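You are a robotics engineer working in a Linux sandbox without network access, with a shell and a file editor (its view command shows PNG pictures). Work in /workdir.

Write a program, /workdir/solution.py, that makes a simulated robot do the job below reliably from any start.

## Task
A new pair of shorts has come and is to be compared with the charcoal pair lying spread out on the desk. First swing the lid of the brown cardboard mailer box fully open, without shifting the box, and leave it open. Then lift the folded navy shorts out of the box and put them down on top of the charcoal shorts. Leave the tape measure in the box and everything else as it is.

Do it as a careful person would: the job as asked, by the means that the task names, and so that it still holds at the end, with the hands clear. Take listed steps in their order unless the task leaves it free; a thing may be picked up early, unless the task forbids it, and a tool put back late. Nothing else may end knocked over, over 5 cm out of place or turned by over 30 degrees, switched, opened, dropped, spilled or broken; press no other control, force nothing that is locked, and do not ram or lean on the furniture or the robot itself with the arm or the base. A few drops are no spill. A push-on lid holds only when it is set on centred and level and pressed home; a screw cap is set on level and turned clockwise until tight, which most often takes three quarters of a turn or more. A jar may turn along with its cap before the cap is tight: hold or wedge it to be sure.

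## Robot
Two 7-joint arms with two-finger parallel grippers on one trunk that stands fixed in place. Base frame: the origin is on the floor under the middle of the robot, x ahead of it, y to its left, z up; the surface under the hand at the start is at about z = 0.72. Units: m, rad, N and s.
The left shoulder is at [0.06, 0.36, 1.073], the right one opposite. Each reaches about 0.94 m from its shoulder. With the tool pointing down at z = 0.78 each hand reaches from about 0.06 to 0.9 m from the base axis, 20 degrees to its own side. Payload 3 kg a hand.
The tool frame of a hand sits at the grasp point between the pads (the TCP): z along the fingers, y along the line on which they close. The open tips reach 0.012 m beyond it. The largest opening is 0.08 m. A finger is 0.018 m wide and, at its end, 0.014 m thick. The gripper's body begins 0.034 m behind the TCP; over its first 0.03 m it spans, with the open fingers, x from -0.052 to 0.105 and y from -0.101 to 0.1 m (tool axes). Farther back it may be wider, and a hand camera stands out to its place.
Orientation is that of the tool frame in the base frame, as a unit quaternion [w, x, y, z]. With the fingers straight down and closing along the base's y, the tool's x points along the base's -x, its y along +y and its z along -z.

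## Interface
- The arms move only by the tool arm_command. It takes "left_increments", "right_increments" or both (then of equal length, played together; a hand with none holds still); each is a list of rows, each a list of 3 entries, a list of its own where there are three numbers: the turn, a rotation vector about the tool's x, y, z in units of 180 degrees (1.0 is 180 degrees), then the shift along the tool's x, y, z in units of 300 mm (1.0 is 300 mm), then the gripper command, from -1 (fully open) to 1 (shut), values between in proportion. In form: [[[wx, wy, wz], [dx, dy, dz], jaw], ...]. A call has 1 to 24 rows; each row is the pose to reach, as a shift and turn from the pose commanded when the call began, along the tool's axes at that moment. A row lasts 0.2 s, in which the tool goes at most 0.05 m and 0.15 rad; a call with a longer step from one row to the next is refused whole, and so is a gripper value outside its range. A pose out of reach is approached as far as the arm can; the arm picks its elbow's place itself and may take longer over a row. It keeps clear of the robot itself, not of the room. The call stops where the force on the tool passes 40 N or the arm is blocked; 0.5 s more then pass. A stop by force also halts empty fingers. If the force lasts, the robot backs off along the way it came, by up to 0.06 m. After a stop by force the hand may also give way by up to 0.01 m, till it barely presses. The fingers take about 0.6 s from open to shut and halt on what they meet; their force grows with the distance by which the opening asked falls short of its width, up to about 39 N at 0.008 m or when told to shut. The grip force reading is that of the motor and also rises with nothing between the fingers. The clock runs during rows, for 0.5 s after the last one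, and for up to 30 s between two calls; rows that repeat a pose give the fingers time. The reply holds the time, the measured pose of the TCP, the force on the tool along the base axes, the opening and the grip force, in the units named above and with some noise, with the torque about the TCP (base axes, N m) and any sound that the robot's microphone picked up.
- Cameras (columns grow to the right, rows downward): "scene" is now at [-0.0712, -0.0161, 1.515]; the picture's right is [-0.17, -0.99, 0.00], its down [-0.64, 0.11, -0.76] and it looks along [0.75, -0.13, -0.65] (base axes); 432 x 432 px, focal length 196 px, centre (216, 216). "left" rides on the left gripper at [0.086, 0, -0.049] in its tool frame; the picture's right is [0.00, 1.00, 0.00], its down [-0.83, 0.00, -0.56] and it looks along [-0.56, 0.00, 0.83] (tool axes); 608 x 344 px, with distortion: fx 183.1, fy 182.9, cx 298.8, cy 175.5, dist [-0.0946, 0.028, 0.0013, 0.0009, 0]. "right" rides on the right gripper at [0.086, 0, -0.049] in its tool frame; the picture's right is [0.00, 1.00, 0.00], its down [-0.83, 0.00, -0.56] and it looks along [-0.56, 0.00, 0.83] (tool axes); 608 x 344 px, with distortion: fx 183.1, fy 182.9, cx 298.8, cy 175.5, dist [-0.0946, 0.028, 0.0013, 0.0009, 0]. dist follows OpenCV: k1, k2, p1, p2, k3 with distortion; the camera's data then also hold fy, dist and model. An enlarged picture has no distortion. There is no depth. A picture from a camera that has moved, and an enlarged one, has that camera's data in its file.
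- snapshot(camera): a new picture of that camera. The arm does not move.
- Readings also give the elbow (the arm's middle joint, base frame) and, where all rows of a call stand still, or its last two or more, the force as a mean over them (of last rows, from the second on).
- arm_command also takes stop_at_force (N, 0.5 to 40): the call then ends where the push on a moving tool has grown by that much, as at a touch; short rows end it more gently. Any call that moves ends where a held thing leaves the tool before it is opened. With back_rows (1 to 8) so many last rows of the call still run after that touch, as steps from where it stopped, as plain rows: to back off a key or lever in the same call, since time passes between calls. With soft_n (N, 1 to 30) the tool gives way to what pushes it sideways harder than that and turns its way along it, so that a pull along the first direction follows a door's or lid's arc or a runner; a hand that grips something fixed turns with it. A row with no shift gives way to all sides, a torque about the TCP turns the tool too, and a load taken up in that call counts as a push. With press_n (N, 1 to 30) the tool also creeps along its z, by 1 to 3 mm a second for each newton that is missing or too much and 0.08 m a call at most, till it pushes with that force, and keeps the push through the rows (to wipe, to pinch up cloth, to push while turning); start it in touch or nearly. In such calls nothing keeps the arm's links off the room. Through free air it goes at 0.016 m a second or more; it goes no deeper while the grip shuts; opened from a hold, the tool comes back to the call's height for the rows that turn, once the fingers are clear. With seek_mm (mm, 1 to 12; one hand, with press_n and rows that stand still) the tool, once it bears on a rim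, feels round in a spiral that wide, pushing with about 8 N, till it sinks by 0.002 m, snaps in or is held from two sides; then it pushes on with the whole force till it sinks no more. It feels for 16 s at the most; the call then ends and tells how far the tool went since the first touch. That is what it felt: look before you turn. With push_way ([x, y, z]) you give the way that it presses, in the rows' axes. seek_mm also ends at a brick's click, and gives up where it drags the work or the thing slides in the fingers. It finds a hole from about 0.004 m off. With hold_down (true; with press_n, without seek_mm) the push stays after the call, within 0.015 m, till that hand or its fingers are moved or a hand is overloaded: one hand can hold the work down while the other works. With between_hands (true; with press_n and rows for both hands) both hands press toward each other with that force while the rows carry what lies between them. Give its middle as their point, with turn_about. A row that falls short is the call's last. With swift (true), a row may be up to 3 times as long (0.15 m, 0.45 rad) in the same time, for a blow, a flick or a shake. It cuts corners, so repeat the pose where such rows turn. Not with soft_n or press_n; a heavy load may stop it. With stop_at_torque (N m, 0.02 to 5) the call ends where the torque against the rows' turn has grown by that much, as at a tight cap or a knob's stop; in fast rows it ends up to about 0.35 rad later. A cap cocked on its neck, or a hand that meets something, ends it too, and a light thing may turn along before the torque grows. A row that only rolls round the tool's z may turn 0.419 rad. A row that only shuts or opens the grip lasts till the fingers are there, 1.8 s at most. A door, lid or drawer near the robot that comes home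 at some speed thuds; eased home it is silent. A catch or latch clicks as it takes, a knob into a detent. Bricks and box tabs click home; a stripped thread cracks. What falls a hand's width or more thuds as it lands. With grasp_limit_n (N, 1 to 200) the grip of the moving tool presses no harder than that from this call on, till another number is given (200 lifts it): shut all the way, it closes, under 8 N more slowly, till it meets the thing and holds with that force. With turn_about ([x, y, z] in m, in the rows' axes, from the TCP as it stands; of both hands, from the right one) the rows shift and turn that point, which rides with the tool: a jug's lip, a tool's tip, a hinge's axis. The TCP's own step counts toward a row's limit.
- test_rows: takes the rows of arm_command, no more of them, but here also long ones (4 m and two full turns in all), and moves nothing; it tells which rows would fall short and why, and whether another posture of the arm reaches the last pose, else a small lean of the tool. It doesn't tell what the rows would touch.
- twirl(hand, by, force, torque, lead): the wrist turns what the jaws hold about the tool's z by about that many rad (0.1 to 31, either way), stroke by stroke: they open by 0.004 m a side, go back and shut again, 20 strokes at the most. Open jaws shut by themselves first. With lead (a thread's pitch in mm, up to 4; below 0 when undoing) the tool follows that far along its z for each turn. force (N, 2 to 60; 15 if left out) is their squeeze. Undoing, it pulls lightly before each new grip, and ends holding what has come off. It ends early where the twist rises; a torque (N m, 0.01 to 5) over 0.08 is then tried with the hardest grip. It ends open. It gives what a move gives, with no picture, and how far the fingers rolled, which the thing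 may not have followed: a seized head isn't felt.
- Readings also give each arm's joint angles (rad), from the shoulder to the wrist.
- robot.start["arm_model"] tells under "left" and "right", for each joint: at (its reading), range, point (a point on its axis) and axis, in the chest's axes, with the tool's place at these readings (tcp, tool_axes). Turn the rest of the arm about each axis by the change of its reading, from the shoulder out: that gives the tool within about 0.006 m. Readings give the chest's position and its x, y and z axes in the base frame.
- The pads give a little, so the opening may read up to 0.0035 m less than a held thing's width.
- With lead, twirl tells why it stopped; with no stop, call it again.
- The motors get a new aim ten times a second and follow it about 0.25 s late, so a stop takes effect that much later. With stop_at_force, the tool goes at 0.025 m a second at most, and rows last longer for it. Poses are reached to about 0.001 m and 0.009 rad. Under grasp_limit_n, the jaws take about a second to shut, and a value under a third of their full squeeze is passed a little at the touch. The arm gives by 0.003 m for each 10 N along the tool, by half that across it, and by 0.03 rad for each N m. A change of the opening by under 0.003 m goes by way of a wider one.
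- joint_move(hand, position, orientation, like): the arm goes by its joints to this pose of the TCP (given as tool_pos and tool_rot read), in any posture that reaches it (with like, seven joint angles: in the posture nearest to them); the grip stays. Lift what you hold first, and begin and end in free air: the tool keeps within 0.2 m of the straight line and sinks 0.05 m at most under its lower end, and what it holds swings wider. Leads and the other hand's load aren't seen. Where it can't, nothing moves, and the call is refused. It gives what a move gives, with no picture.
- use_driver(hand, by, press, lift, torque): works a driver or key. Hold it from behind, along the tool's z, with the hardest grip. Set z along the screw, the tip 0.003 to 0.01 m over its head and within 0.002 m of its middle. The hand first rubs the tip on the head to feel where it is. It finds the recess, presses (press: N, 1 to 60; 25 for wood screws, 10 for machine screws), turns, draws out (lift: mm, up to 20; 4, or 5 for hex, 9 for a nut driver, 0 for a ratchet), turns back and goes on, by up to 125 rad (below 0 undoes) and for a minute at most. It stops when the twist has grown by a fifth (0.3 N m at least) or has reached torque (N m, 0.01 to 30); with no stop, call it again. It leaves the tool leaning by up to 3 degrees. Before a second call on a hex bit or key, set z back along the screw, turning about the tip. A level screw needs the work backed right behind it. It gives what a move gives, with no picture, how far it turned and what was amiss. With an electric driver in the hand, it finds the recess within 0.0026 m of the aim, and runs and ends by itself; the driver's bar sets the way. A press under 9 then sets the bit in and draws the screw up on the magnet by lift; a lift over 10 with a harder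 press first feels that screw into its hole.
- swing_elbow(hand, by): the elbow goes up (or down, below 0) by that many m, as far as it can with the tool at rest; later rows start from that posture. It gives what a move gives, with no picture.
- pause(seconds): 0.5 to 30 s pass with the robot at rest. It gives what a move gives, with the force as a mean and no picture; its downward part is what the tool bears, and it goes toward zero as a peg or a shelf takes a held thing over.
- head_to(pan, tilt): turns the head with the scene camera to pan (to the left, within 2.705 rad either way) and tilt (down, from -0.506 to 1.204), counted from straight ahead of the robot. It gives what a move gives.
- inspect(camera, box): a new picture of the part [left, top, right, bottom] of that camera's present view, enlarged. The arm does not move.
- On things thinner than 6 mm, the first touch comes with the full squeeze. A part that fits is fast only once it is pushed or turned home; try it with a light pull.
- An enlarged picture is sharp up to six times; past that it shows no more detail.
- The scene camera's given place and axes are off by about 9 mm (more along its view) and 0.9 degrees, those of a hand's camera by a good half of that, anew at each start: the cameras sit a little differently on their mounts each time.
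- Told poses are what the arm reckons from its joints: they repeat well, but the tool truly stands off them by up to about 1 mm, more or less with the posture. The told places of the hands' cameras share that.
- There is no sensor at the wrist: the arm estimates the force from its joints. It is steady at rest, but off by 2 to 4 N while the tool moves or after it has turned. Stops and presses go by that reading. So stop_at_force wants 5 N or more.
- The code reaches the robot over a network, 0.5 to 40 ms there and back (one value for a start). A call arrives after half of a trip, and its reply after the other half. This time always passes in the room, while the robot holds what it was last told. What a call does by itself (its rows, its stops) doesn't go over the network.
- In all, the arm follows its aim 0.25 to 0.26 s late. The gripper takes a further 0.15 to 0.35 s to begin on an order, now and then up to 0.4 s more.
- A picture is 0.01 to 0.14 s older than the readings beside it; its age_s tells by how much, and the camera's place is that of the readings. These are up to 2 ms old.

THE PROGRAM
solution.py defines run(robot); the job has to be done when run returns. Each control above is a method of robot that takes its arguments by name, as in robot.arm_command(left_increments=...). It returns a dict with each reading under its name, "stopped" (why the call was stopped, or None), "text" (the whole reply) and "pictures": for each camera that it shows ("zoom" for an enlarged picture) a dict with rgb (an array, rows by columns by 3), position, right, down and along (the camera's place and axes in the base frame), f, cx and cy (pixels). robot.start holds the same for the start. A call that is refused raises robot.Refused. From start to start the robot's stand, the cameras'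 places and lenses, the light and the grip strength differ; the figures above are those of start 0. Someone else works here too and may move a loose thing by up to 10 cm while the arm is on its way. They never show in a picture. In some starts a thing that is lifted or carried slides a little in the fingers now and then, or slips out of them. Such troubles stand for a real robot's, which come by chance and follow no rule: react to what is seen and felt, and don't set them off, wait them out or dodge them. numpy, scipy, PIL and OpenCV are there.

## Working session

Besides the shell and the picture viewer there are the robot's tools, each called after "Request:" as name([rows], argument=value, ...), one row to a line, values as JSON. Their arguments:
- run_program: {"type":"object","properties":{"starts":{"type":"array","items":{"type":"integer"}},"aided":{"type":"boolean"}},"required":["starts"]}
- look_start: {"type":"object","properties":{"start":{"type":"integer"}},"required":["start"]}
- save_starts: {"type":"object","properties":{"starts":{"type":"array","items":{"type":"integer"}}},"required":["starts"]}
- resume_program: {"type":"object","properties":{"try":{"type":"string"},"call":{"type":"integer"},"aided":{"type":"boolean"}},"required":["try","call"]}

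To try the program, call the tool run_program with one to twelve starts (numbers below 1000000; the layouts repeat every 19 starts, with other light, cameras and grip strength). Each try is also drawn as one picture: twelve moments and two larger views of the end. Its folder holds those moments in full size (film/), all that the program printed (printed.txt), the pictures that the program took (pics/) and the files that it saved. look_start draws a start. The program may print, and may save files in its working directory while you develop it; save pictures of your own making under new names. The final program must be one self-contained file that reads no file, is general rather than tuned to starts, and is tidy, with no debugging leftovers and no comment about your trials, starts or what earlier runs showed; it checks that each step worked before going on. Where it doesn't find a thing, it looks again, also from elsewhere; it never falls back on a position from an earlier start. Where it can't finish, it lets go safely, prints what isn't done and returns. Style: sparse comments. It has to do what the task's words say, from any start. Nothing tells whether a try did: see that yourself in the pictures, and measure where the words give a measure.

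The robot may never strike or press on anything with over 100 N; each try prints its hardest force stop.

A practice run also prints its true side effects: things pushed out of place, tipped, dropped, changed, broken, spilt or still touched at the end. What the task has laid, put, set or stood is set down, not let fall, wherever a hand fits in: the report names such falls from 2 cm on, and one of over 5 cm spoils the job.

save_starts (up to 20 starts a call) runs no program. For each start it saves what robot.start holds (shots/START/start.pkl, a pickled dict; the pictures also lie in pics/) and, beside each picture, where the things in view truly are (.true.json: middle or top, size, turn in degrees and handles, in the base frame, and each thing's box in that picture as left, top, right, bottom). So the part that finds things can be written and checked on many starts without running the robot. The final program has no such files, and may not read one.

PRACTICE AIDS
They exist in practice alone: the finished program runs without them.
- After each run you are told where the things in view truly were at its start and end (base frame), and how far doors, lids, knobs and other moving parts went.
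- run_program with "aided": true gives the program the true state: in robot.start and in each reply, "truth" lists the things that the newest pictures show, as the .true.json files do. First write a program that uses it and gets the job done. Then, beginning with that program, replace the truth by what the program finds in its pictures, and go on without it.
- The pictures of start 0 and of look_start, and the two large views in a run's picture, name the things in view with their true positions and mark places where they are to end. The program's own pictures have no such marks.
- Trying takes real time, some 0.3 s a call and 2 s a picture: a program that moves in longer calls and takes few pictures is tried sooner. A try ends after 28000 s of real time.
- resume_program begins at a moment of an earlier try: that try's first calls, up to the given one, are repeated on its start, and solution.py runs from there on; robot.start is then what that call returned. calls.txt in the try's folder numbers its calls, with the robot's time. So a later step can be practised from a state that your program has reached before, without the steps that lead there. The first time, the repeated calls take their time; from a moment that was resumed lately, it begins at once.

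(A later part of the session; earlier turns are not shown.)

View /workdir/pics/m_scene0.png

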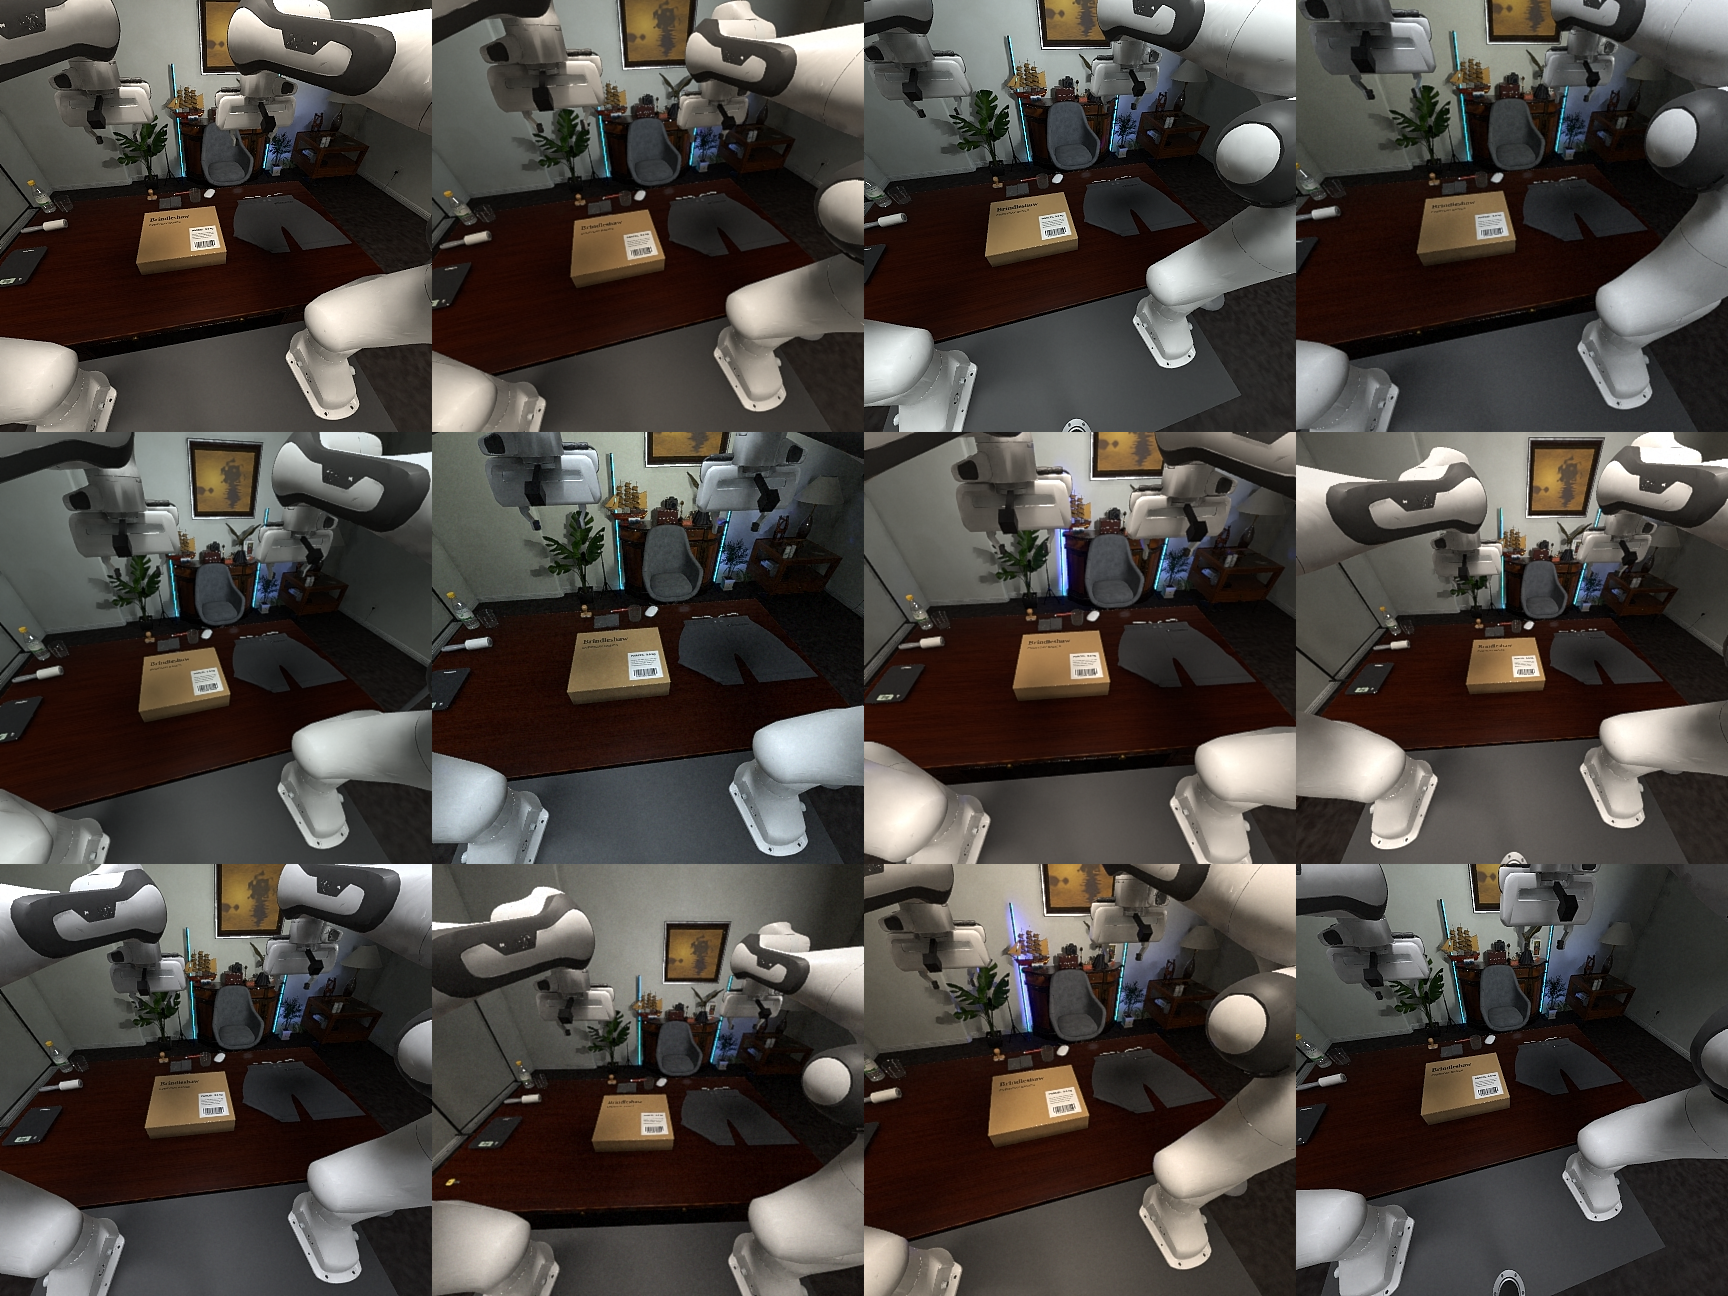

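View /workdir/pics/m_left0.png

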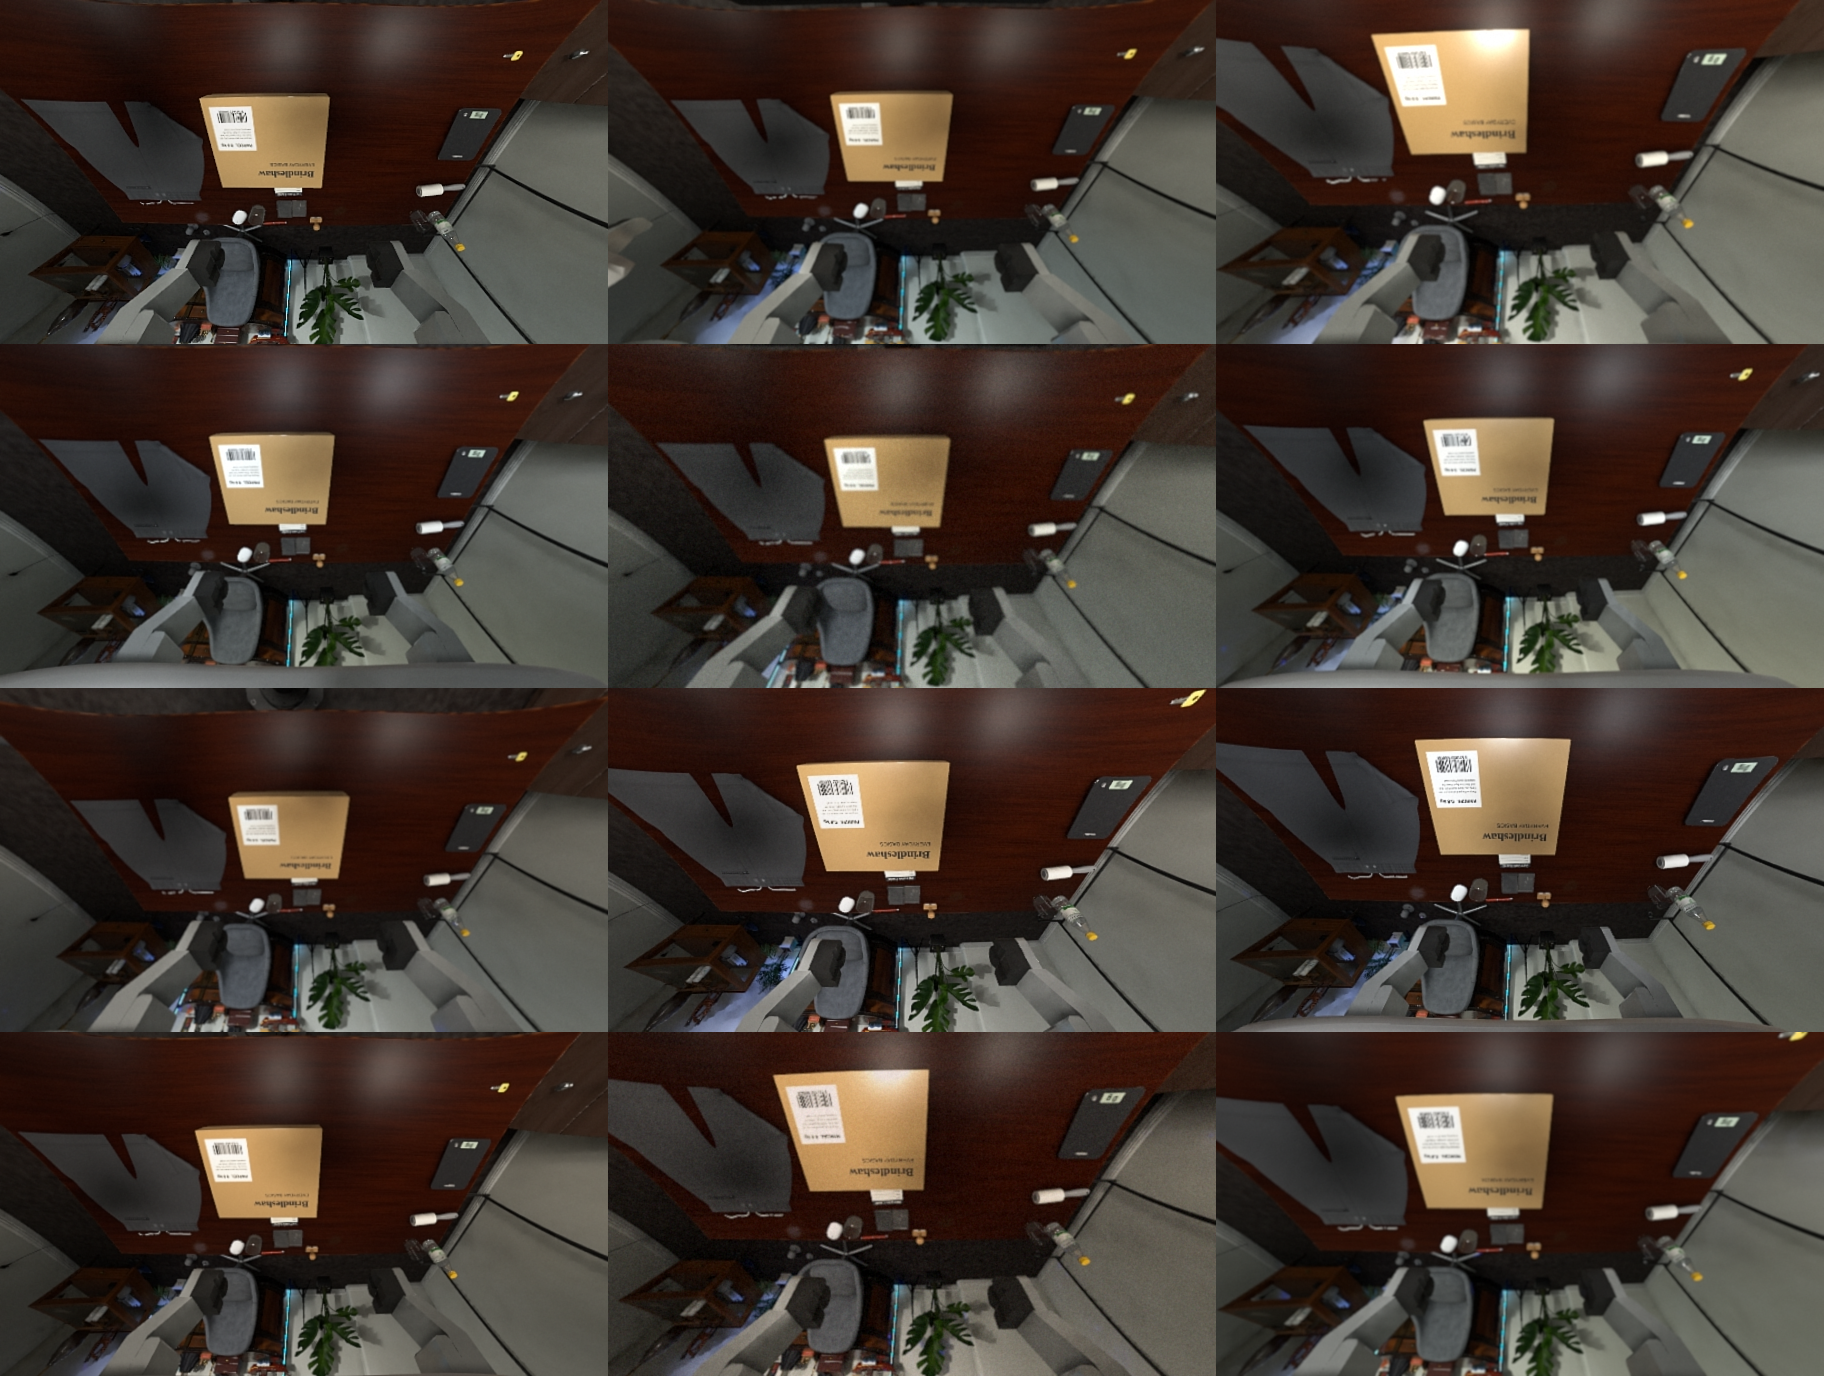

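```bash
cd /workdir; mkdir -p dev; cat > dev/lib.py <<'EOF'
import numpy as np, cv2
from scipy.spatial.transform import Rotation as Rot

def quat_R(q):
    return Rot.from_quat([q[1], q[2], q[3], q[0]]).as_matrix()

def R_quat(R):
    x, y, z, w = Rot.from_matrix(R).as_quat()
    return [float(w), float(x), float(y), float(z)]

def frame(z, y):
    z = np.array(z, float); z /= np.linalg.norm(z)
    y = np.array(y, float); y -= z * (y @ z); y /= np.linalg.norm(y)
    return np.column_stack([np.cross(y, z), y, z])

DOWN = frame([0, 0, -1], [0, 1, 0])

class Bot:
    def __init__(s, robot):
        s.r = robot; s.last = robot.start
        s.jaw = {'left': -1.0, 'right': -1.0}
        for h in s.jaw:
            g = robot.start[h + '_finger_gap']
            s.jaw[h] = -1.0 if g > 0.075 else (1.0 if robot.start[h+'_gripper_force']>5 or g<0.002 else 1 - g / 0.04)
    def pose(s, h):
        return np.array(s.last[h + '_tool_pos']), quat_R(s.last[h + '_tool_rot'])
    def take(s, rep):
        if 'left_tool_pos' in rep: s.last = rep
        return rep
    def say(s, tag, h):
        p, R = s.pose(h); L = s.last
        print(f"{tag}: t={L['clock']} {h} p={p.round(4)} z={R[:,2].round(2)} y={R[:,1].round(2)} F={L[h+'_ft_force']} M={L[h+'_moment']} gap={L[h+'_finger_gap']} gf={L[h+'_gripper_force']} stop={L['stopped']} q={L[h+'_joint angles']}")
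        extra=[l for l in L['text'].split('\n') if not l.startswith(('left_','right_','chest','clock','head'))]
        if extra: print('    ', extra)
    def dense(s, h, way, step, turn):
        p, R = s.pose(h); out = []
        for q, Q in way:
            q = np.array(q, float)
            rv = Rot.from_matrix(R.T @ Q).as_rotvec()
            n = max(1, int(np.ceil(max(np.linalg.norm(q - p) / step, np.linalg.norm(rv) / turn))))
            for k in range(1, n + 1):
                out.append((p + (q - p) * k / n, R @ Rot.from_rotvec(rv * k / n).as_matrix()))
            p, R = q, Q
        return out
    def rows(s, h, poses, jaw):
        p, R = s.pose(h)
        return [[(Rot.from_matrix(R.T @ Q).as_rotvec() / np.pi).tolist(), (R.T @ (q - p) / 0.3).tolist(), float(jaw)] for q, Q in poses]
    def path(s, h, way, step=0.04, turn=0.12, jaw=None, hold=0, **kw):
        if jaw is not None: s.jaw[h] = jaw
        poses = s.dense(h, way, step, turn)
        poses += [poses[-1]] * hold
        while poses:
            rep = s.take(s.r.arm_command(**{h + '_increments': s.rows(h, poses[:24], s.jaw[h])}, **kw))
            poses = poses[24:]
            if rep['stopped']: break
        return rep
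    def go(s, h, p, R=None, **kw):
        return s.path(h, [(p, s.pose(h)[1] if R is None else R)], **kw)
    def grip(s, h, jaw, n=1, **kw):
        s.jaw[h] = jaw
        return s.take(s.r.arm_command(**{h + '_increments': [[[0,0,0],[0,0,0],jaw]] * n}, **kw))
    def jm(s, h, p, R, **kw):
        return s.take(s.r.joint_move(hand=h, position=[float(v) for v in p], orientation=R_quat(R), **kw))
    def snap(s, c):
        return s.r.snapshot(camera=c)['pictures'][c]
    def zoom(s, c, box):
        return s.r.inspect(camera=c, box=[int(v) for v in box])['pictures']['zoom']

def pitched(deg):
    a = np.radians(deg)
    return frame([np.sin(a), 0, -np.cos(a)], [0, 1, 0])
EOF
cat > dev/mk.sh <<'EOF'
#!/bin/bash
cat /workdir/dev/lib.py /workdir/dev/$1 > /workdir/solution.py
EOF
chmod +x dev/mk.sh
cat > dev/e1.py <<'EOF'

def run(robot):
    b = Bot(robot)
    b.zoom('scene', [126, 186, 236, 296])
    rep = b.go('left', [0.36, 0.12, 0.95], pitched(15)); b.say('a', 'left')
    print(rep['text']); print(rep['pictures'].keys())
    b.go('left', [0.36, 0.05, 0.80], pitched(30)); b.say('b', 'left')
    b.snap('left')
    b.zoom('left', [150, 60, 450, 260])
    b.go('left', [0.36, 0.2, 0.95], pitched(15)); b.say('a', 'left')
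    R = frame([0,-0.4,-1],[1,0,0])
    b.go('left', [0.55, 0.42, 0.95], R); b.say('c', 'left')
    b.go('left', [0.58, 0.38, 0.80], R); b.say('c', 'left')
    b.snap('left')
    b.zoom('left', [150, 60, 450, 260])
EOF
dev/mk.sh e1.py
```

```text
(no output)
```

Request:
run_program(starts=[0], aided=true)

```text
start 0: the program ran to its end; ended at 12 s after 10 calls; force stops 0; side effects: none; picture: runs/002_start0/film.png
truly, at the start (base frame, m): mailer lid middle [0.627, 0.05, 0.812], turned to -0.0 degrees (shut 0.0, open 112.0); charcoal shorts middle [0.739, -0.533, 0.723], its own corners (two of the hem, then the upper outer ends) [[0.495, -0.848, 0.722], [0.672, -0.356, 0.726], [0.975, -0.331, 0.722], [0.975, -0.73, 0.724]], the middle of its top edge [0.974, -0.53, 0.729], 100% lying open
truly, at the end (base frame, m): mailer lid middle [0.627, 0.05, 0.812], turned to -0.0 degrees (shut 0.0, open 112.0); charcoal shorts middle [0.739, -0.533, 0.723], its own corners (two of the hem, then the upper outer ends) [[0.495, -0.848, 0.722], [0.672, -0.356, 0.726], [0.975, -0.331, 0.722], [0.975, -0.73, 0.724]], the middle of its top edge [0.974, -0.53, 0.729], 100% lying open; mailer box middle [0.65, 0.05, 0.767], turned -90.0 degrees; wide desk drawer middle [0.434, 0.045, 0.614], slid to 0.0 (shut 0.0, open 0.328); left top desk drawer middle [0.454, 0.71, 0.581], slid to 0.0 (shut 0.0, open 0.367); return card middle [0.905, 0.11, 0.72], its own corners [[0.864, 0.171, 0.72], [0.87, 0.044, 0.72], [0.946, 0.048, 0.72], [0.94, 0.175, 0.72]], 100% lying open
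truly, parts that move: mailer lid turns from 0 (shut) to 112 (open) degrees: -0 at the start, -0 to -0 on the way, -0 at the end; wide desk drawer slides from 0 (shut) to 328 (open) mm: 0 at the start, 0 to 0 on the way, 0 at the end; left top desk drawer slides from 0 (shut) to 367 (open) mm: 0 at the start, 0 to 0 on the way, 0 at the end
a: t=2.7 left p=[0.3598 0.1208 0.9493] z=[ 0.26  0.   -0.97] y=[-0.01  1.   -0.  ] F=[1.1, 0.4, 2.3] M=[-0.06, 0.14, 0.01] gap=0.08 gf=0.0 stop=None q=[0.272, -0.403, 0.497, 2.88, 0.023, 0.428, 0.738]
     ["left joints allow a turn about the tool's z of: [5.236, -2.094]"]
clock: 2.7
left_tool_pos: [0.3598, 0.1208, 0.9493]
left_tool_rot: [0.13, -0.003, 0.991, 0.0]
left_ft_force: [1.1, 0.4, 2.3]
left_moment: [-0.06, 0.14, 0.01]
left_finger_gap: 0.08
left_gripper_force: 0.0
left_joint angles: [0.272, -0.403, 0.497, 2.88, 0.023, 0.428, 0.738]
left_elbow: [-0.006, 0.3372, 1.3919]
right_tool_pos: [0.4424, -0.1991, 1.3289]
right_tool_rot: [0.0, 0.0, 1.0, 0.0]
right_ft_force: [0.5, 0.7, 0.3]
right_moment: [-0.22, -0.11, -0.12]
right_finger_gap: 0.08
right_gripper_force: 0.0
right_joint angles: [0.199, -0.386, 0.147, 1.799, 0.056, 1.723, 0.344]
right_elbow: [0.0151, -0.3572, 1.3971]
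left joints allow a turn about the tool's z of: [5.236, -2.094]
chest position: [-0.0002, -0.0, 1.0728]
chest axes: [[1.0, 0.0001, 0.0001], [-0.0001, 1.0, -0.0001], [-0.0001, 0.0001, 1.0]]
head pan, tilt: [-0.171, 0.71]
dict_keys([])
b: t=4.6 left p=[0.36   0.0494 0.8005] z=[ 0.5  -0.   -0.87] y=[ 0.  1. -0.] F=[1.2, -1.3, 1.0] M=[-0.01, 0.07, 0.04] gap=0.08 gf=0.1 stop=None q=[-1.127, -0.663, 2.039, 2.714, -0.6, -0.222, 1.698]
     ["left joints allow a turn about the tool's z of: [6.283, -2.269]"]
a: t=6.7 left p=[0.36   0.1994 0.9499] z=[ 0.26 -0.   -0.97] y=[ 0.  1. -0.] F=[1.8, -1.7, 0.7] M=[0.08, -0.11, -0.08] gap=0.08 gf=0.1 stop=None q=[0.407, -0.541, 0.129, 3.028, -0.148, 0.424, 0.649]
     ["left joints allow a turn about the tool's z of: [4.887, -2.269]"]
c: t=10.1 left p=[0.5499 0.4209 0.9525] z=[-0.   -0.37 -0.93] y=[ 1. -0. -0.] F=[0.5, 1.6, 2.2] M=[-0.13, 0.09, -0.44] gap=0.08 gf=0.1 stop=None q=[1.497, -0.396, -1.705, 2.342, -0.037, 0.827, -1.749]
     ["left joints allow a turn about the tool's z of: [2.618, -4.014]"]
c: t=11.6 left p=[0.5807 0.3802 0.7998] z=[ 0.   -0.37 -0.93] y=[1. 0. 0.] F=[2.8, 2.0, 3.4] M=[-0.09, 0.32, -0.61] gap=0.08 gf=0.0 stop=None q=[2.096, -0.707, -2.283, 2.265, -0.309, 0.504, -1.578]
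     ["left joints allow a turn about the tool's z of: [2.618, -4.189]"]
```

```bash
cd /workdir; ls -R runs/002_start0; cat runs/002_start0/calls.txt | cut -c1-200; cat runs/002_start0/pics/*.true.json | head -c 3000
```

```text
runs/002_start0:
calls.txt
film
film.png
pics
printed.txt
solution.py

runs/002_start0/film:
00_0s.png
01_0s.png
02_0s.png
03_7s.png
04_7s.png
05_7s.png
06_7s.png
07_7s.png
08_7s.png
09_12s.png
10_12s.png
11_12s.png

runs/002_start0/pics:
000_left.json
000_left.png
000_right.json
000_right.png
000_scene.json
000_scene.png
001_zoom.json
001_zoom.png
004_left.json
004_left.png
005_zoom.json
005_zoom.png
010_left.json
010_left.png
011_zoom.json
011_zoom.png
1 0.0 s inspect
2 2.7 s arm_command
3 4.6 s arm_command
4 4.6 s snapshot
5 4.6 s inspect
6 6.7 s arm_command
7 10.1 s arm_command
8 11.6 s arm_command
9 11.6 s snapshot
10 11.6 s inspectcat: 'runs/002_start0/pics/*.true.json': No such file or directory
```

View /workdir/runs/002_start0/film.png

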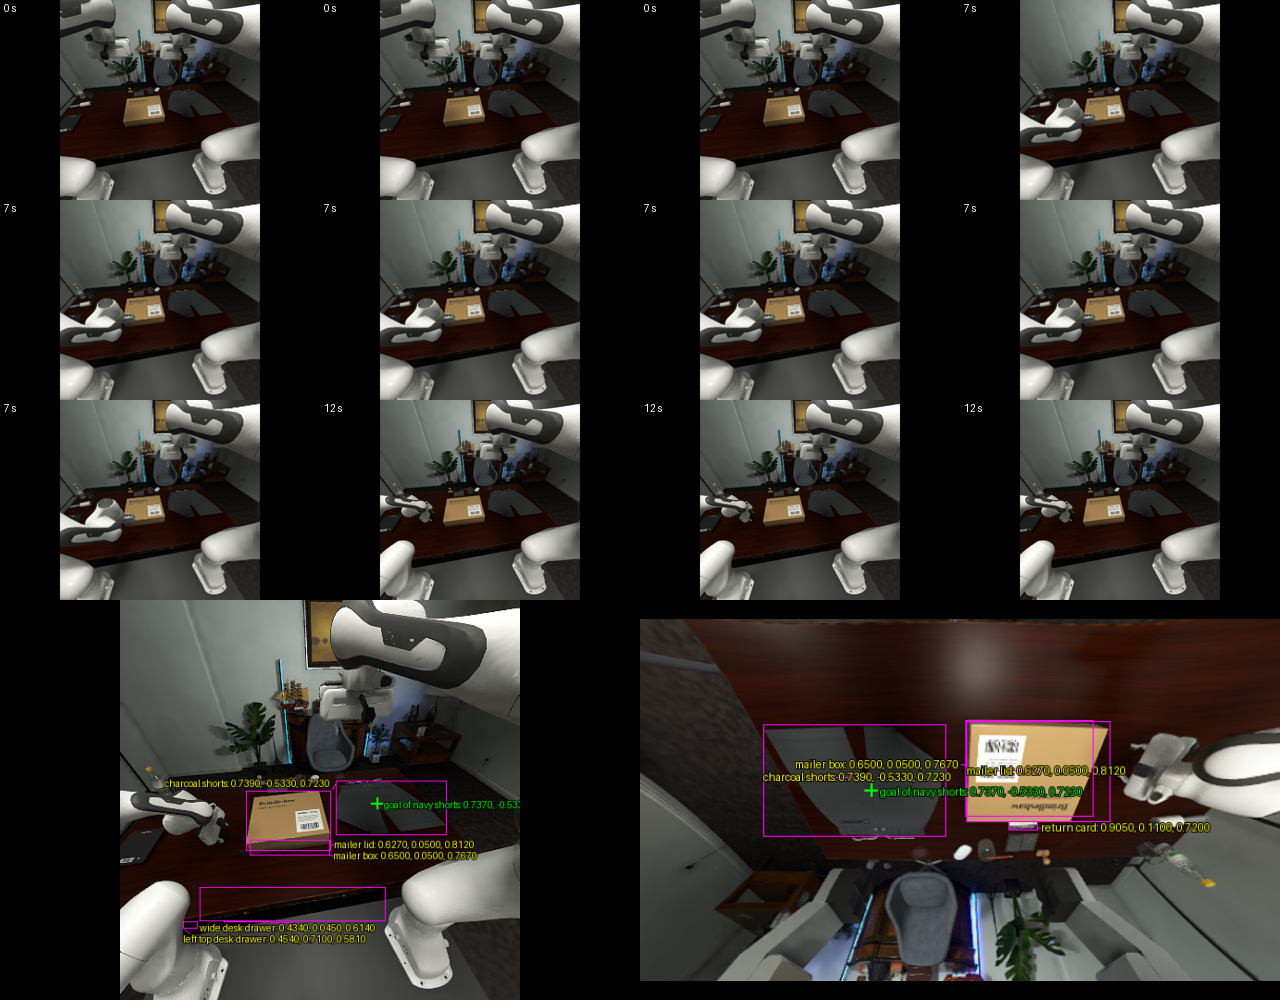

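```bash
cd /workdir; cat > dev/mont.py <<'EOF'
import sys
from PIL import Image, ImageDraw
out=sys.argv[1]; cols=int(sys.argv[2]); W=int(sys.argv[3]); fs=sys.argv[4:]
ims=[Image.open(f).convert('RGB') for f in fs]
ims=[im.resize((W,int(im.size[1]*W/im.size[0])),Image.LANCZOS) for im in ims]
rows=[ims[i:i+cols] for i in range(0,len(ims),cols)]
H=sum(max(i.size[1] for i in r) for r in rows)
M=Image.new('RGB',(W*cols,H)); y=0; k=0
for r in rows:
    for j,im in enumerate(r):
        M.paste(im,(j*W,y)); ImageDraw.Draw(M).text((j*W+3,y+3),'/'.join(fs[k].split('/')[-3:]).replace('pics/',''),fill=(255,255,0)); k+=1
    y+=max(i.size[1] for i in r)
M.save(out)
EOF
R=runs/002_start0/pics; python3 dev/mont.py pics/m.png 2 760 $R/004_left.png $R/005_zoom.png $R/010_left.png $R/011_zoom.png $R/001_zoom.png; cat $R/005_zoom.json $R/001_zoom.json; python3 -c "
from PIL import Image
print(Image.open('$R/005_zoom.png').size,Image.open('$R/001_zoom.png').size)"
```

```text
{"position": [0.2614, 0.0486, 0.8007], "right": [0.0022, 1.0, -0.0026], "down": [0.4365, 0.0014, 0.8998], "along": [0.8998, -0.0032, -0.4365], "f": 292.9, "cx": 302.6, "cy": 200.9, "age_s": 0.036}{"position": [-0.0712, -0.0161, 1.515], "right": [-0.1705, -0.9854, 0.0], "down": [-0.6422, 0.1111, -0.7585], "along": [0.7474, -0.1293, -0.6517], "f": 769.1, "cx": 353.5, "cy": 117.8, "age_s": 0.034}(608, 346) (432, 432)
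```

View /workdir/pics/m.png

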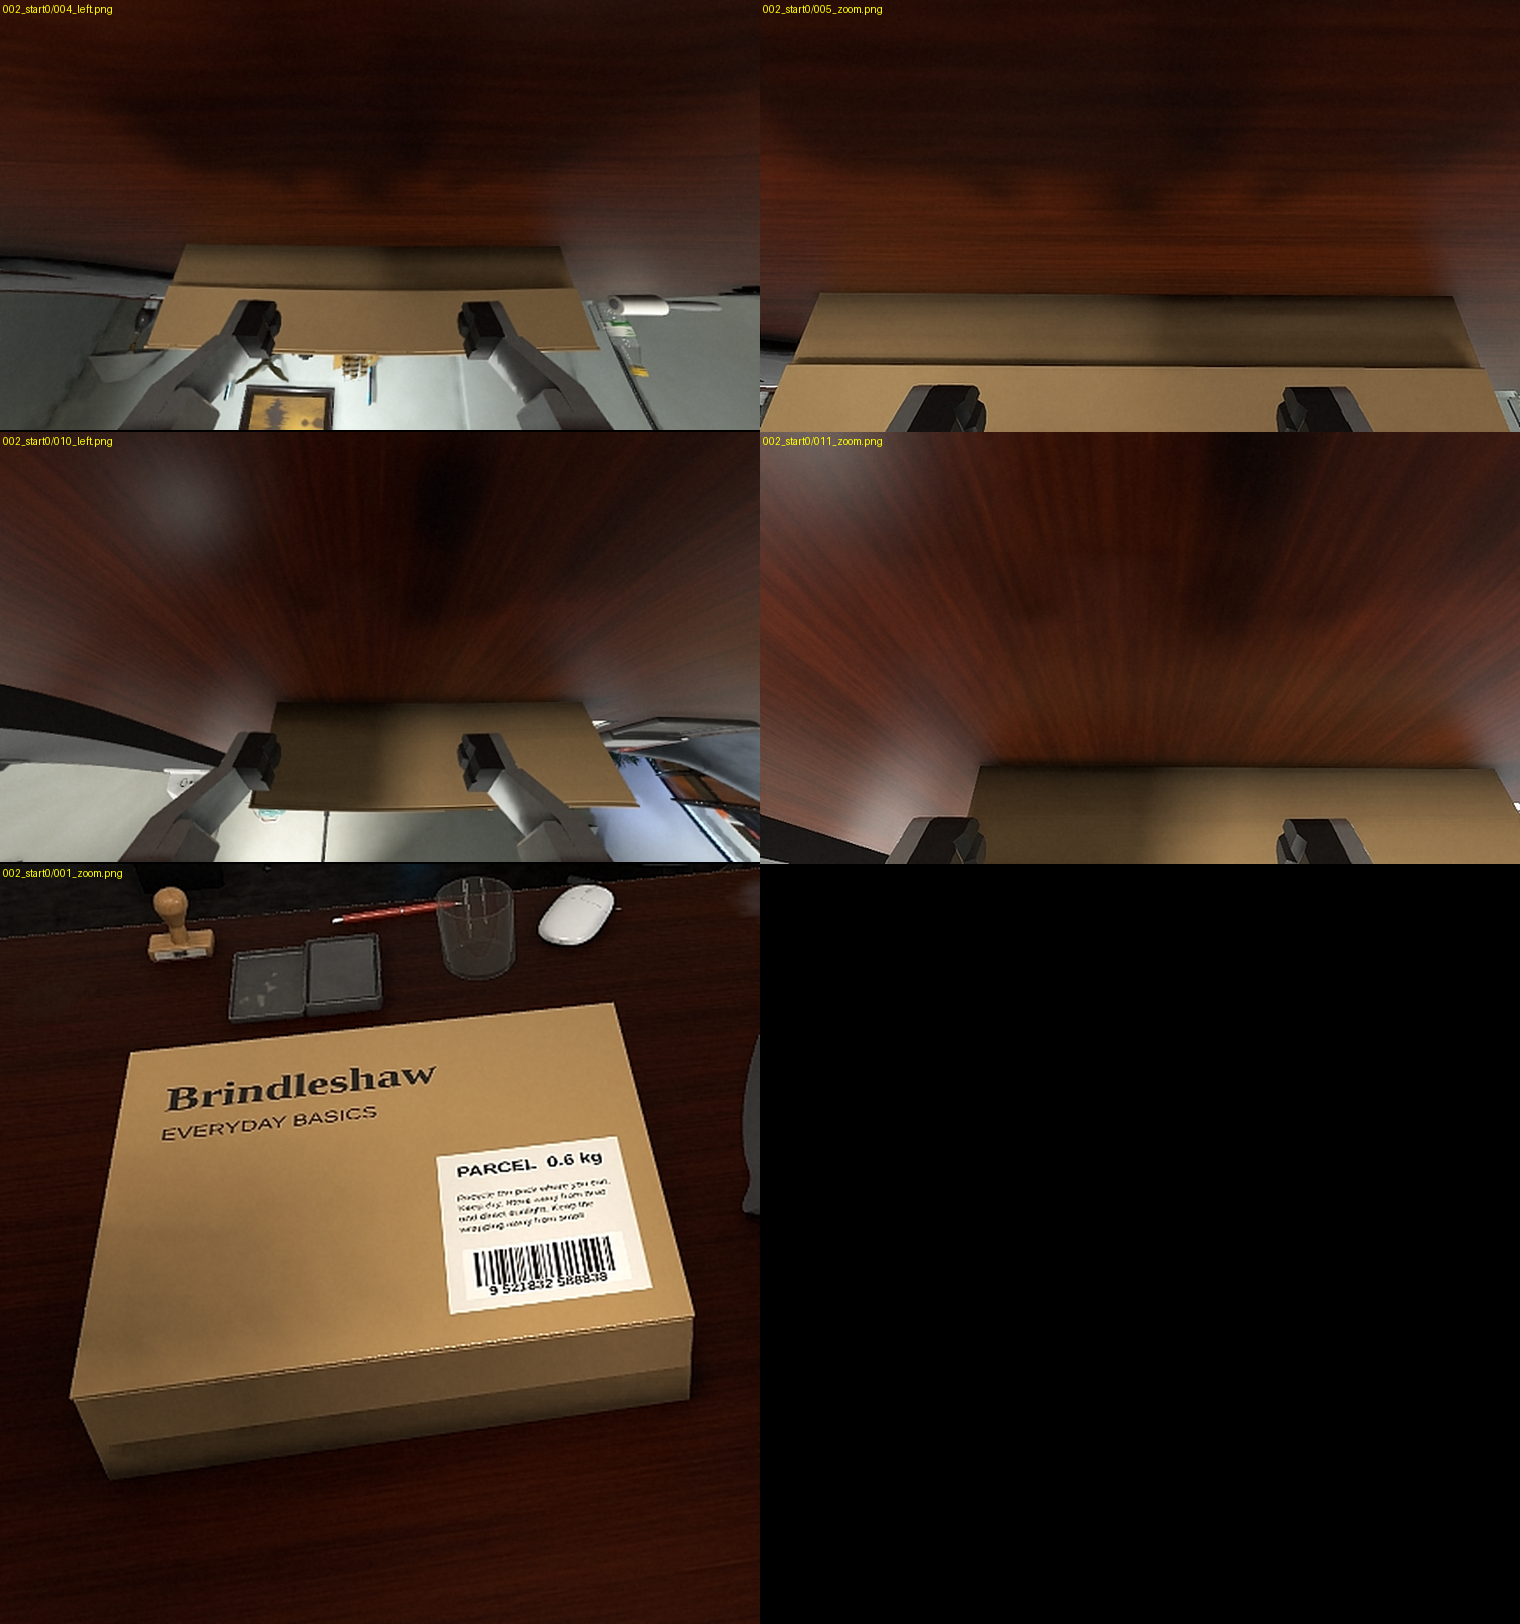

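```bash
cd /workdir; cat >> dev/lib.py <<'EOF'

def project(pic, P):
    P = np.atleast_2d(P) - pic['position']
    c = np.stack([P @ pic['right'], P @ pic['down'], P @ pic['along']], 1)
    x, y = c[:, 0] / c[:, 2], c[:, 1] / c[:, 2]
    if 'dist' in pic:
        k1, k2, p1, p2, k3 = pic['dist']
        r2 = x * x + y * y
        g = 1 + k1 * r2 + k2 * r2 ** 2 + k3 * r2 ** 3
        x, y = x * g + 2 * p1 * x * y + p2 * (r2 + 2 * x * x), y * g + p1 * (r2 + 2 * y * y) + 2 * p2 * x * y
    return np.stack([pic['f'] * x + pic['cx'], pic.get('fy', pic['f']) * y + pic['cy']], 1)

def zoom_at(b, cam, pic, P, w):
    u, v = project(pic, P)[0]
    H, W = pic['rgb'].shape[:2]
    h = w * H / W
    u = np.clip(u, w/2, W-w/2); v = np.clip(v, h/2, H-h/2)
    return b.zoom(cam, [u - w / 2, v - h / 2, u + w / 2, v + h / 2])
EOF
cat > dev/e2.py <<'EOF'

def run(robot):
    b = Bot(robot)
    R = frame([0,-0.4,-1],[1,0,0])
    b.go('left', [0.50, 0.38, 1.0], R); b.say('c', 'left')
    b.go('left', [0.478, 0.27, 0.80], R) ; b.say('c', 'left')
    p = b.snap('left')
    zoom_at(b, 'left', p, [0.478, 0.24, 0.79], 200)
    zoom_at(b, 'left', p, [0.478, 0.24, 0.765], 100)
    zoom_at(b, 'left', p, [0.478, 0.24, 0.81], 100)
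    b.go('left', [0.478, 0.30, 0.9], R) ; b.say('c', 'left')
    b.go('left', [0.41, 0.245, 0.9], pitched(25)) ; b.say('c', 'left')
    b.go('left', [0.44, 0.245, 0.79], pitched(25)) ; b.say('c', 'left')
    p = b.snap('left')
    zoom_at(b, 'left', p, [0.478, 0.24, 0.78], 160)
EOF
dev/mk.sh e2.py; python3 - <<'EOF'
import sys,json; sys.path.insert(0,'/workdir/dev')
import numpy as np
p=json.load(open('/workdir/runs/002_start0/pics/001_zoom.json'))
def ray(p,u,v): return np.array(p['along'])+np.array(p['right'])*(u-p['cx'])/p['f']+np.array(p['down'])*(v-p['cy'])/p['f']
s=432/760
for u,v in [(131,1052),(614,1003),(694,1315),(70,1397)]:
    d=ray(p,u*s,(v-864)*s); o=np.array(p['position']); print(o+d*(0.817-o[2])/d[2])
EOF
```

```text
[0.82008531 0.23071882 0.817     ]
[ 0.81720482 -0.16305293  0.817     ]
[ 0.48006336 -0.15935275  0.817     ]
[0.48291376 0.23437042 0.817     ]
```

Request:
run_program(starts=[0], aided=true)

```text
start 0: the program ran to its end; ended at 12 s after 11 calls; force stops 0; side effects: none; picture: runs/003_start0/film.png
truly, at the start (base frame, m): mailer lid middle [0.627, 0.05, 0.812], turned to -0.0 degrees (shut 0.0, open 112.0); charcoal shorts middle [0.739, -0.533, 0.723], its own corners (two of the hem, then the upper outer ends) [[0.495, -0.848, 0.722], [0.672, -0.356, 0.726], [0.975, -0.331, 0.722], [0.975, -0.73, 0.724]], the middle of its top edge [0.974, -0.53, 0.729], 100% lying open
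truly, at the end (base frame, m): mailer lid middle [0.627, 0.05, 0.812], turned to -0.0 degrees (shut 0.0, open 112.0); charcoal shorts middle [0.739, -0.533, 0.723], its own corners (two of the hem, then the upper outer ends) [[0.495, -0.848, 0.722], [0.672, -0.356, 0.726], [0.975, -0.331, 0.722], [0.975, -0.73, 0.724]], the middle of its top edge [0.974, -0.53, 0.729], 100% lying open; wide desk drawer middle [0.434, 0.045, 0.614], slid to 0.0 (shut 0.0, open 0.328); mailer box middle [0.65, 0.05, 0.767], turned -90.0 degrees
truly, parts that move: mailer lid turns from 0 (shut) to 112 (open) degrees: -0 at the start, -0 to -0 on the way, -0 at the end; wide desk drawer slides from 0 (shut) to 328 (open) mm: 0 at the start, 0 to 0 on the way, 0 at the end
c: t=3.3 left p=[0.4992 0.3807 1.0003] z=[ 0.   -0.37 -0.93] y=[ 1. -0.  0.] F=[2.3, 0.5, 2.9] M=[0.04, 0.32, -0.48] gap=0.08 gf=0.0 stop=None q=[0.454, -0.23, -0.614, 2.491, 0.311, 0.92, -1.916]
     ["left joints allow a turn about the tool's z of: [2.618, -4.014]"]
c: t=5.0 left p=[0.4784 0.2698 0.7993] z=[ 0.   -0.37 -0.93] y=[1. 0. 0.] F=[1.2, 1.9, 3.3] M=[-0.09, 0.19, -0.47] gap=0.08 gf=0.0 stop=None q=[0.592, 0.304, -0.384, 2.536, 1.162, 0.527, -2.423]
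     ["left joints allow a turn about the tool's z of: [1.222, -4.538]"]
c: t=6.2 left p=[0.4784 0.3008 0.9002] z=[-0.   -0.37 -0.93] y=[ 1.    0.   -0.01] F=[1.2, 1.0, 2.0] M=[-0.11, -0.03, -0.49] gap=0.08 gf=0.1 stop=None q=[0.578, -0.044, -0.517, 2.63, 0.634, 0.628, -2.039]
     ["left joints allow a turn about the tool's z of: [1.571, -4.014]"]
c: t=9.7 left p=[0.4102 0.2453 0.8998] z=[ 0.42 -0.   -0.91] y=[-0.  1. -0.] F=[2.6, -1.2, 0.6] M=[0.03, 0.12, -0.12] gap=0.08 gf=0.1 stop=None q=[-0.38, -0.227, 1.063, 2.964, 1.028, -0.094, -0.33]
     ["left joints allow a turn about the tool's z of: [3.665, -2.793]"]
c: t=11.8 left p=[0.4394 0.2435 0.7905] z=[ 0.42 -0.   -0.91] y=[ 0.  1. -0.] F=[1.8, 0.0, 1.7] M=[-0.05, 0.15, -0.08] gap=0.08 gf=0.1 stop=None q=[-2.063, -0.503, 2.414, 2.862, -0.258, -0.529, 0.733]
     ["left joints allow a turn about the tool's z of: [4.712, -1.745]"]
```

```bash
cd /workdir; R=runs/003_start0/pics; ls $R; python3 dev/mont.py pics/m.png 2 760 $(ls $R/*.png | grep -v 000_)
```

```text
000_left.json
000_left.png
000_right.json
000_right.png
000_scene.json
000_scene.png
004_left.json
004_left.png
005_zoom.json
005_zoom.png
006_zoom.json
006_zoom.png
007_zoom.json
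007_zoom.png
012_left.json
012_left.png
013_zoom.json
013_zoom.png
```

View /workdir/pics/m.png

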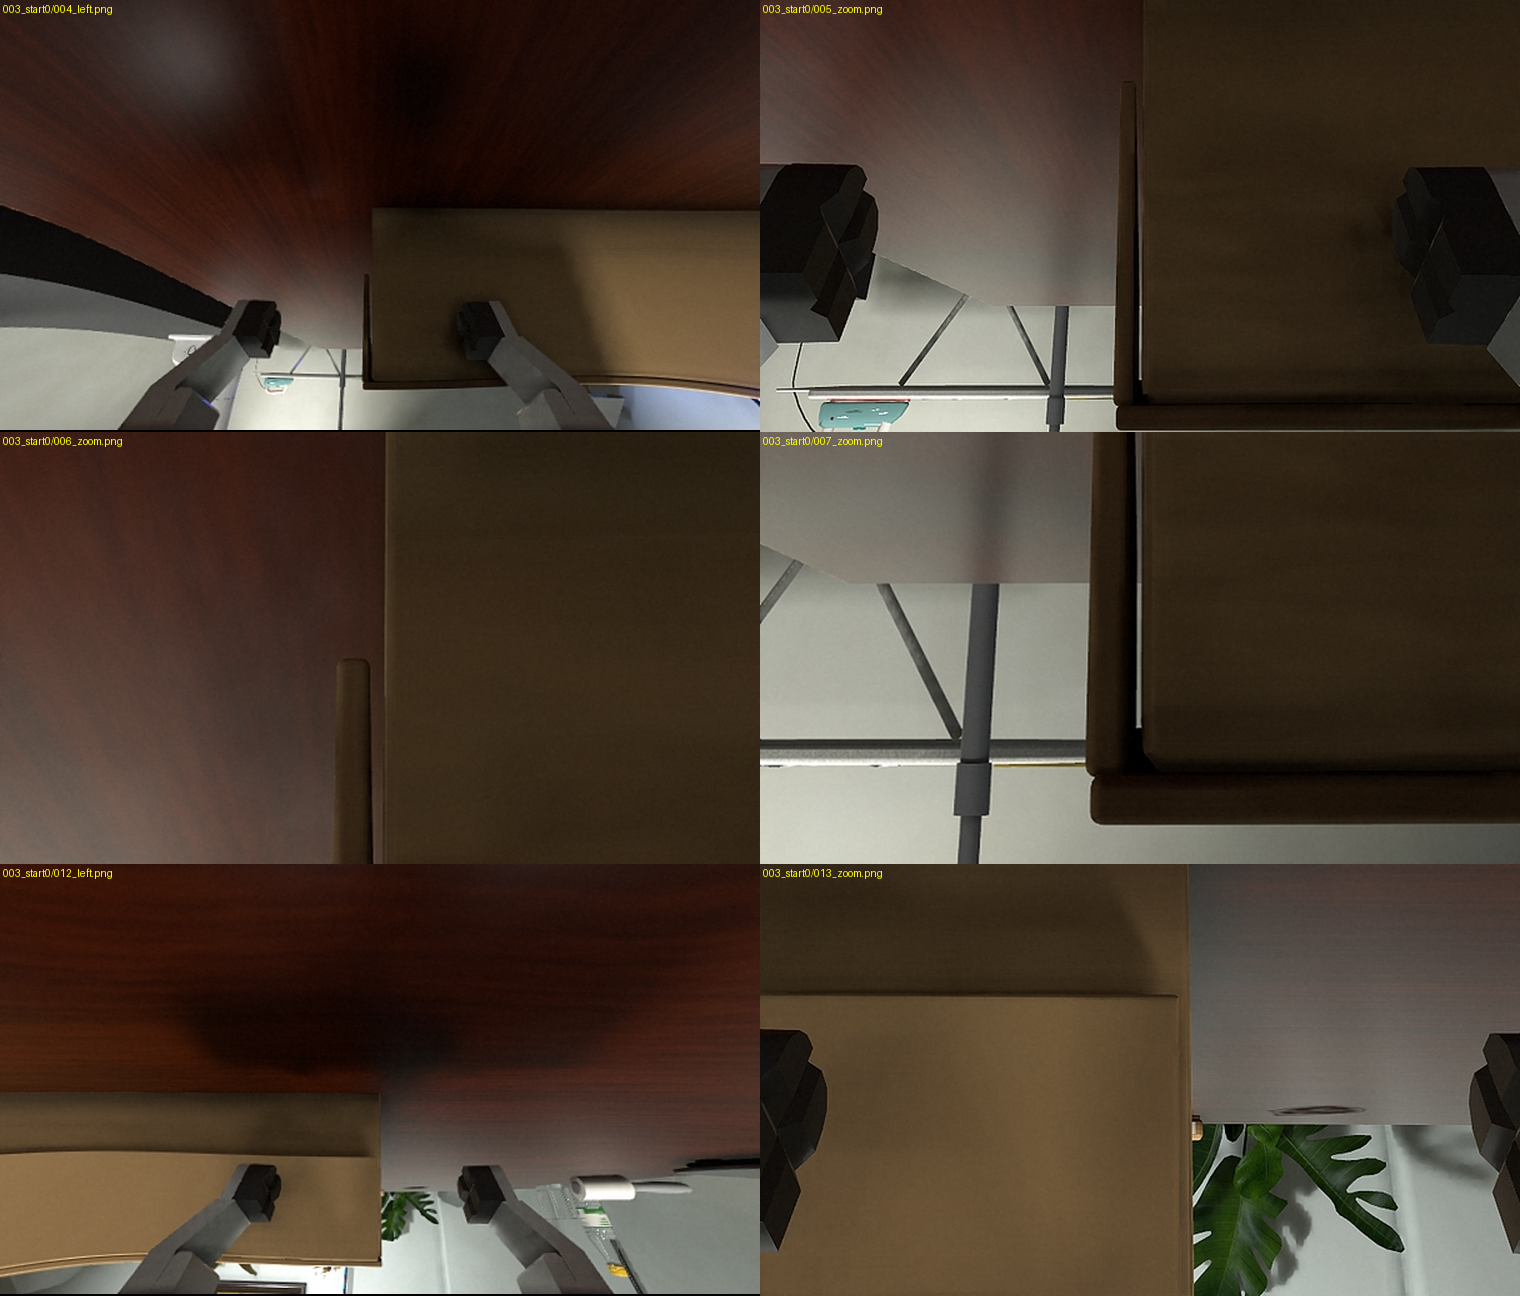

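```bash
cd /workdir; python3 - <<'EOF'
import sys,json; sys.path.insert(0,'/workdir/dev')
import numpy as np
def ray(p,u,v): return np.array(p['along'])+np.array(p['right'])*(u-p['cx'])/p['f']+np.array(p['down'])*(v-p['cy'])/p['f']
s=608/760
def hit(f,u,v,ax,val):
    p=json.load(open(f'/workdir/runs/003_start0/pics/{f}_zoom.json'))
    d=ray(p,u*s,v*s); o=np.array(p['position']); return (o+d*(val-o[ax])/d[ax]).round(4)
print('flap bottom outer',hit('006',337,658-432,1,0.245), 'inner',hit('006',370,658-432,1,0.245),'wall',hit('006',385,658-432,1,0.247))
print('top',hit('007',1091-760,824-432,1,0.247),hit('007',1091-760,775-432,1,0.247), hit('007',1143-760,740-432,1,0.247))
print('front: flap corner',hit('013',1178-760,995-864,0,0.4755),hit('013',1188-760,995-864,0,0.48))
EOF
cat > dev/e3.py <<'EOF'

def truth(b, cam='scene'):
    rep = b.r.snapshot(camera=cam)
    T = rep['truth']
    T = T['things'] if isinstance(T, dict) else T
    for t in T:
        if t['name'] in ('mailer lid',): print('    lid', t['now'], t['pivot'])
        elif t['name'] in ('mailer box', 'navy shorts', 'tape measure') or 'navy' in t['name'] or 'tape' in t['name']: print('    ', {k: v for k, v in t.items() if k != 'box'})
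    return rep['pictures'][cam]

def run(robot):
    b = Bot(robot)
    print(robot.start['truth'])
    R = pitched(50)
    y = 0.14
    b.go('left', [0.42, y, 0.95], R, jaw=1); b.say('a', 'left')
    b.go('left', [0.44, y, 0.76], R); b.say('b', 'left')
    b.snap('left')
    # upper tip edge = TCP + .012 z - .009 x
    off = 0.012 * R[:, 2] - 0.009 * R[:, 0]
    print(off)
    b.go('left', np.array([0.470, y, 0.750]) - off, R, step=0.01); b.say('c', 'left')
    b.go('left', np.array([0.479, y, 0.750]) - off, R, step=0.003, hold=2); b.say('d', 'left')
    p = b.snap('left'); zoom_at(b, 'left', p, [0.478, y, 0.755], 120)
    truth(b)
    b.go('left', np.array([0.479, y, 0.79]) - off, R, step=0.006, hold=2); b.say('e', 'left')
    b.snap('left'); truth(b)
    b.go('left', np.array([0.479, y, 0.84]) - off, R, step=0.01, hold=2); b.say('f', 'left')
    b.snap('left'); truth(b)
EOF
dev/mk.sh e3.py
```

```text
flap bottom outer [0.4734 0.245  0.7681] inner [0.4765 0.245  0.7681] wall [0.4779 0.247  0.7688]
top [0.4739 0.247  0.8219] [0.4738 0.247  0.8189] [0.4778 0.247  0.8168]
front: flap corner [0.4755 0.245  0.7687] [0.48   0.2467 0.7677]
```

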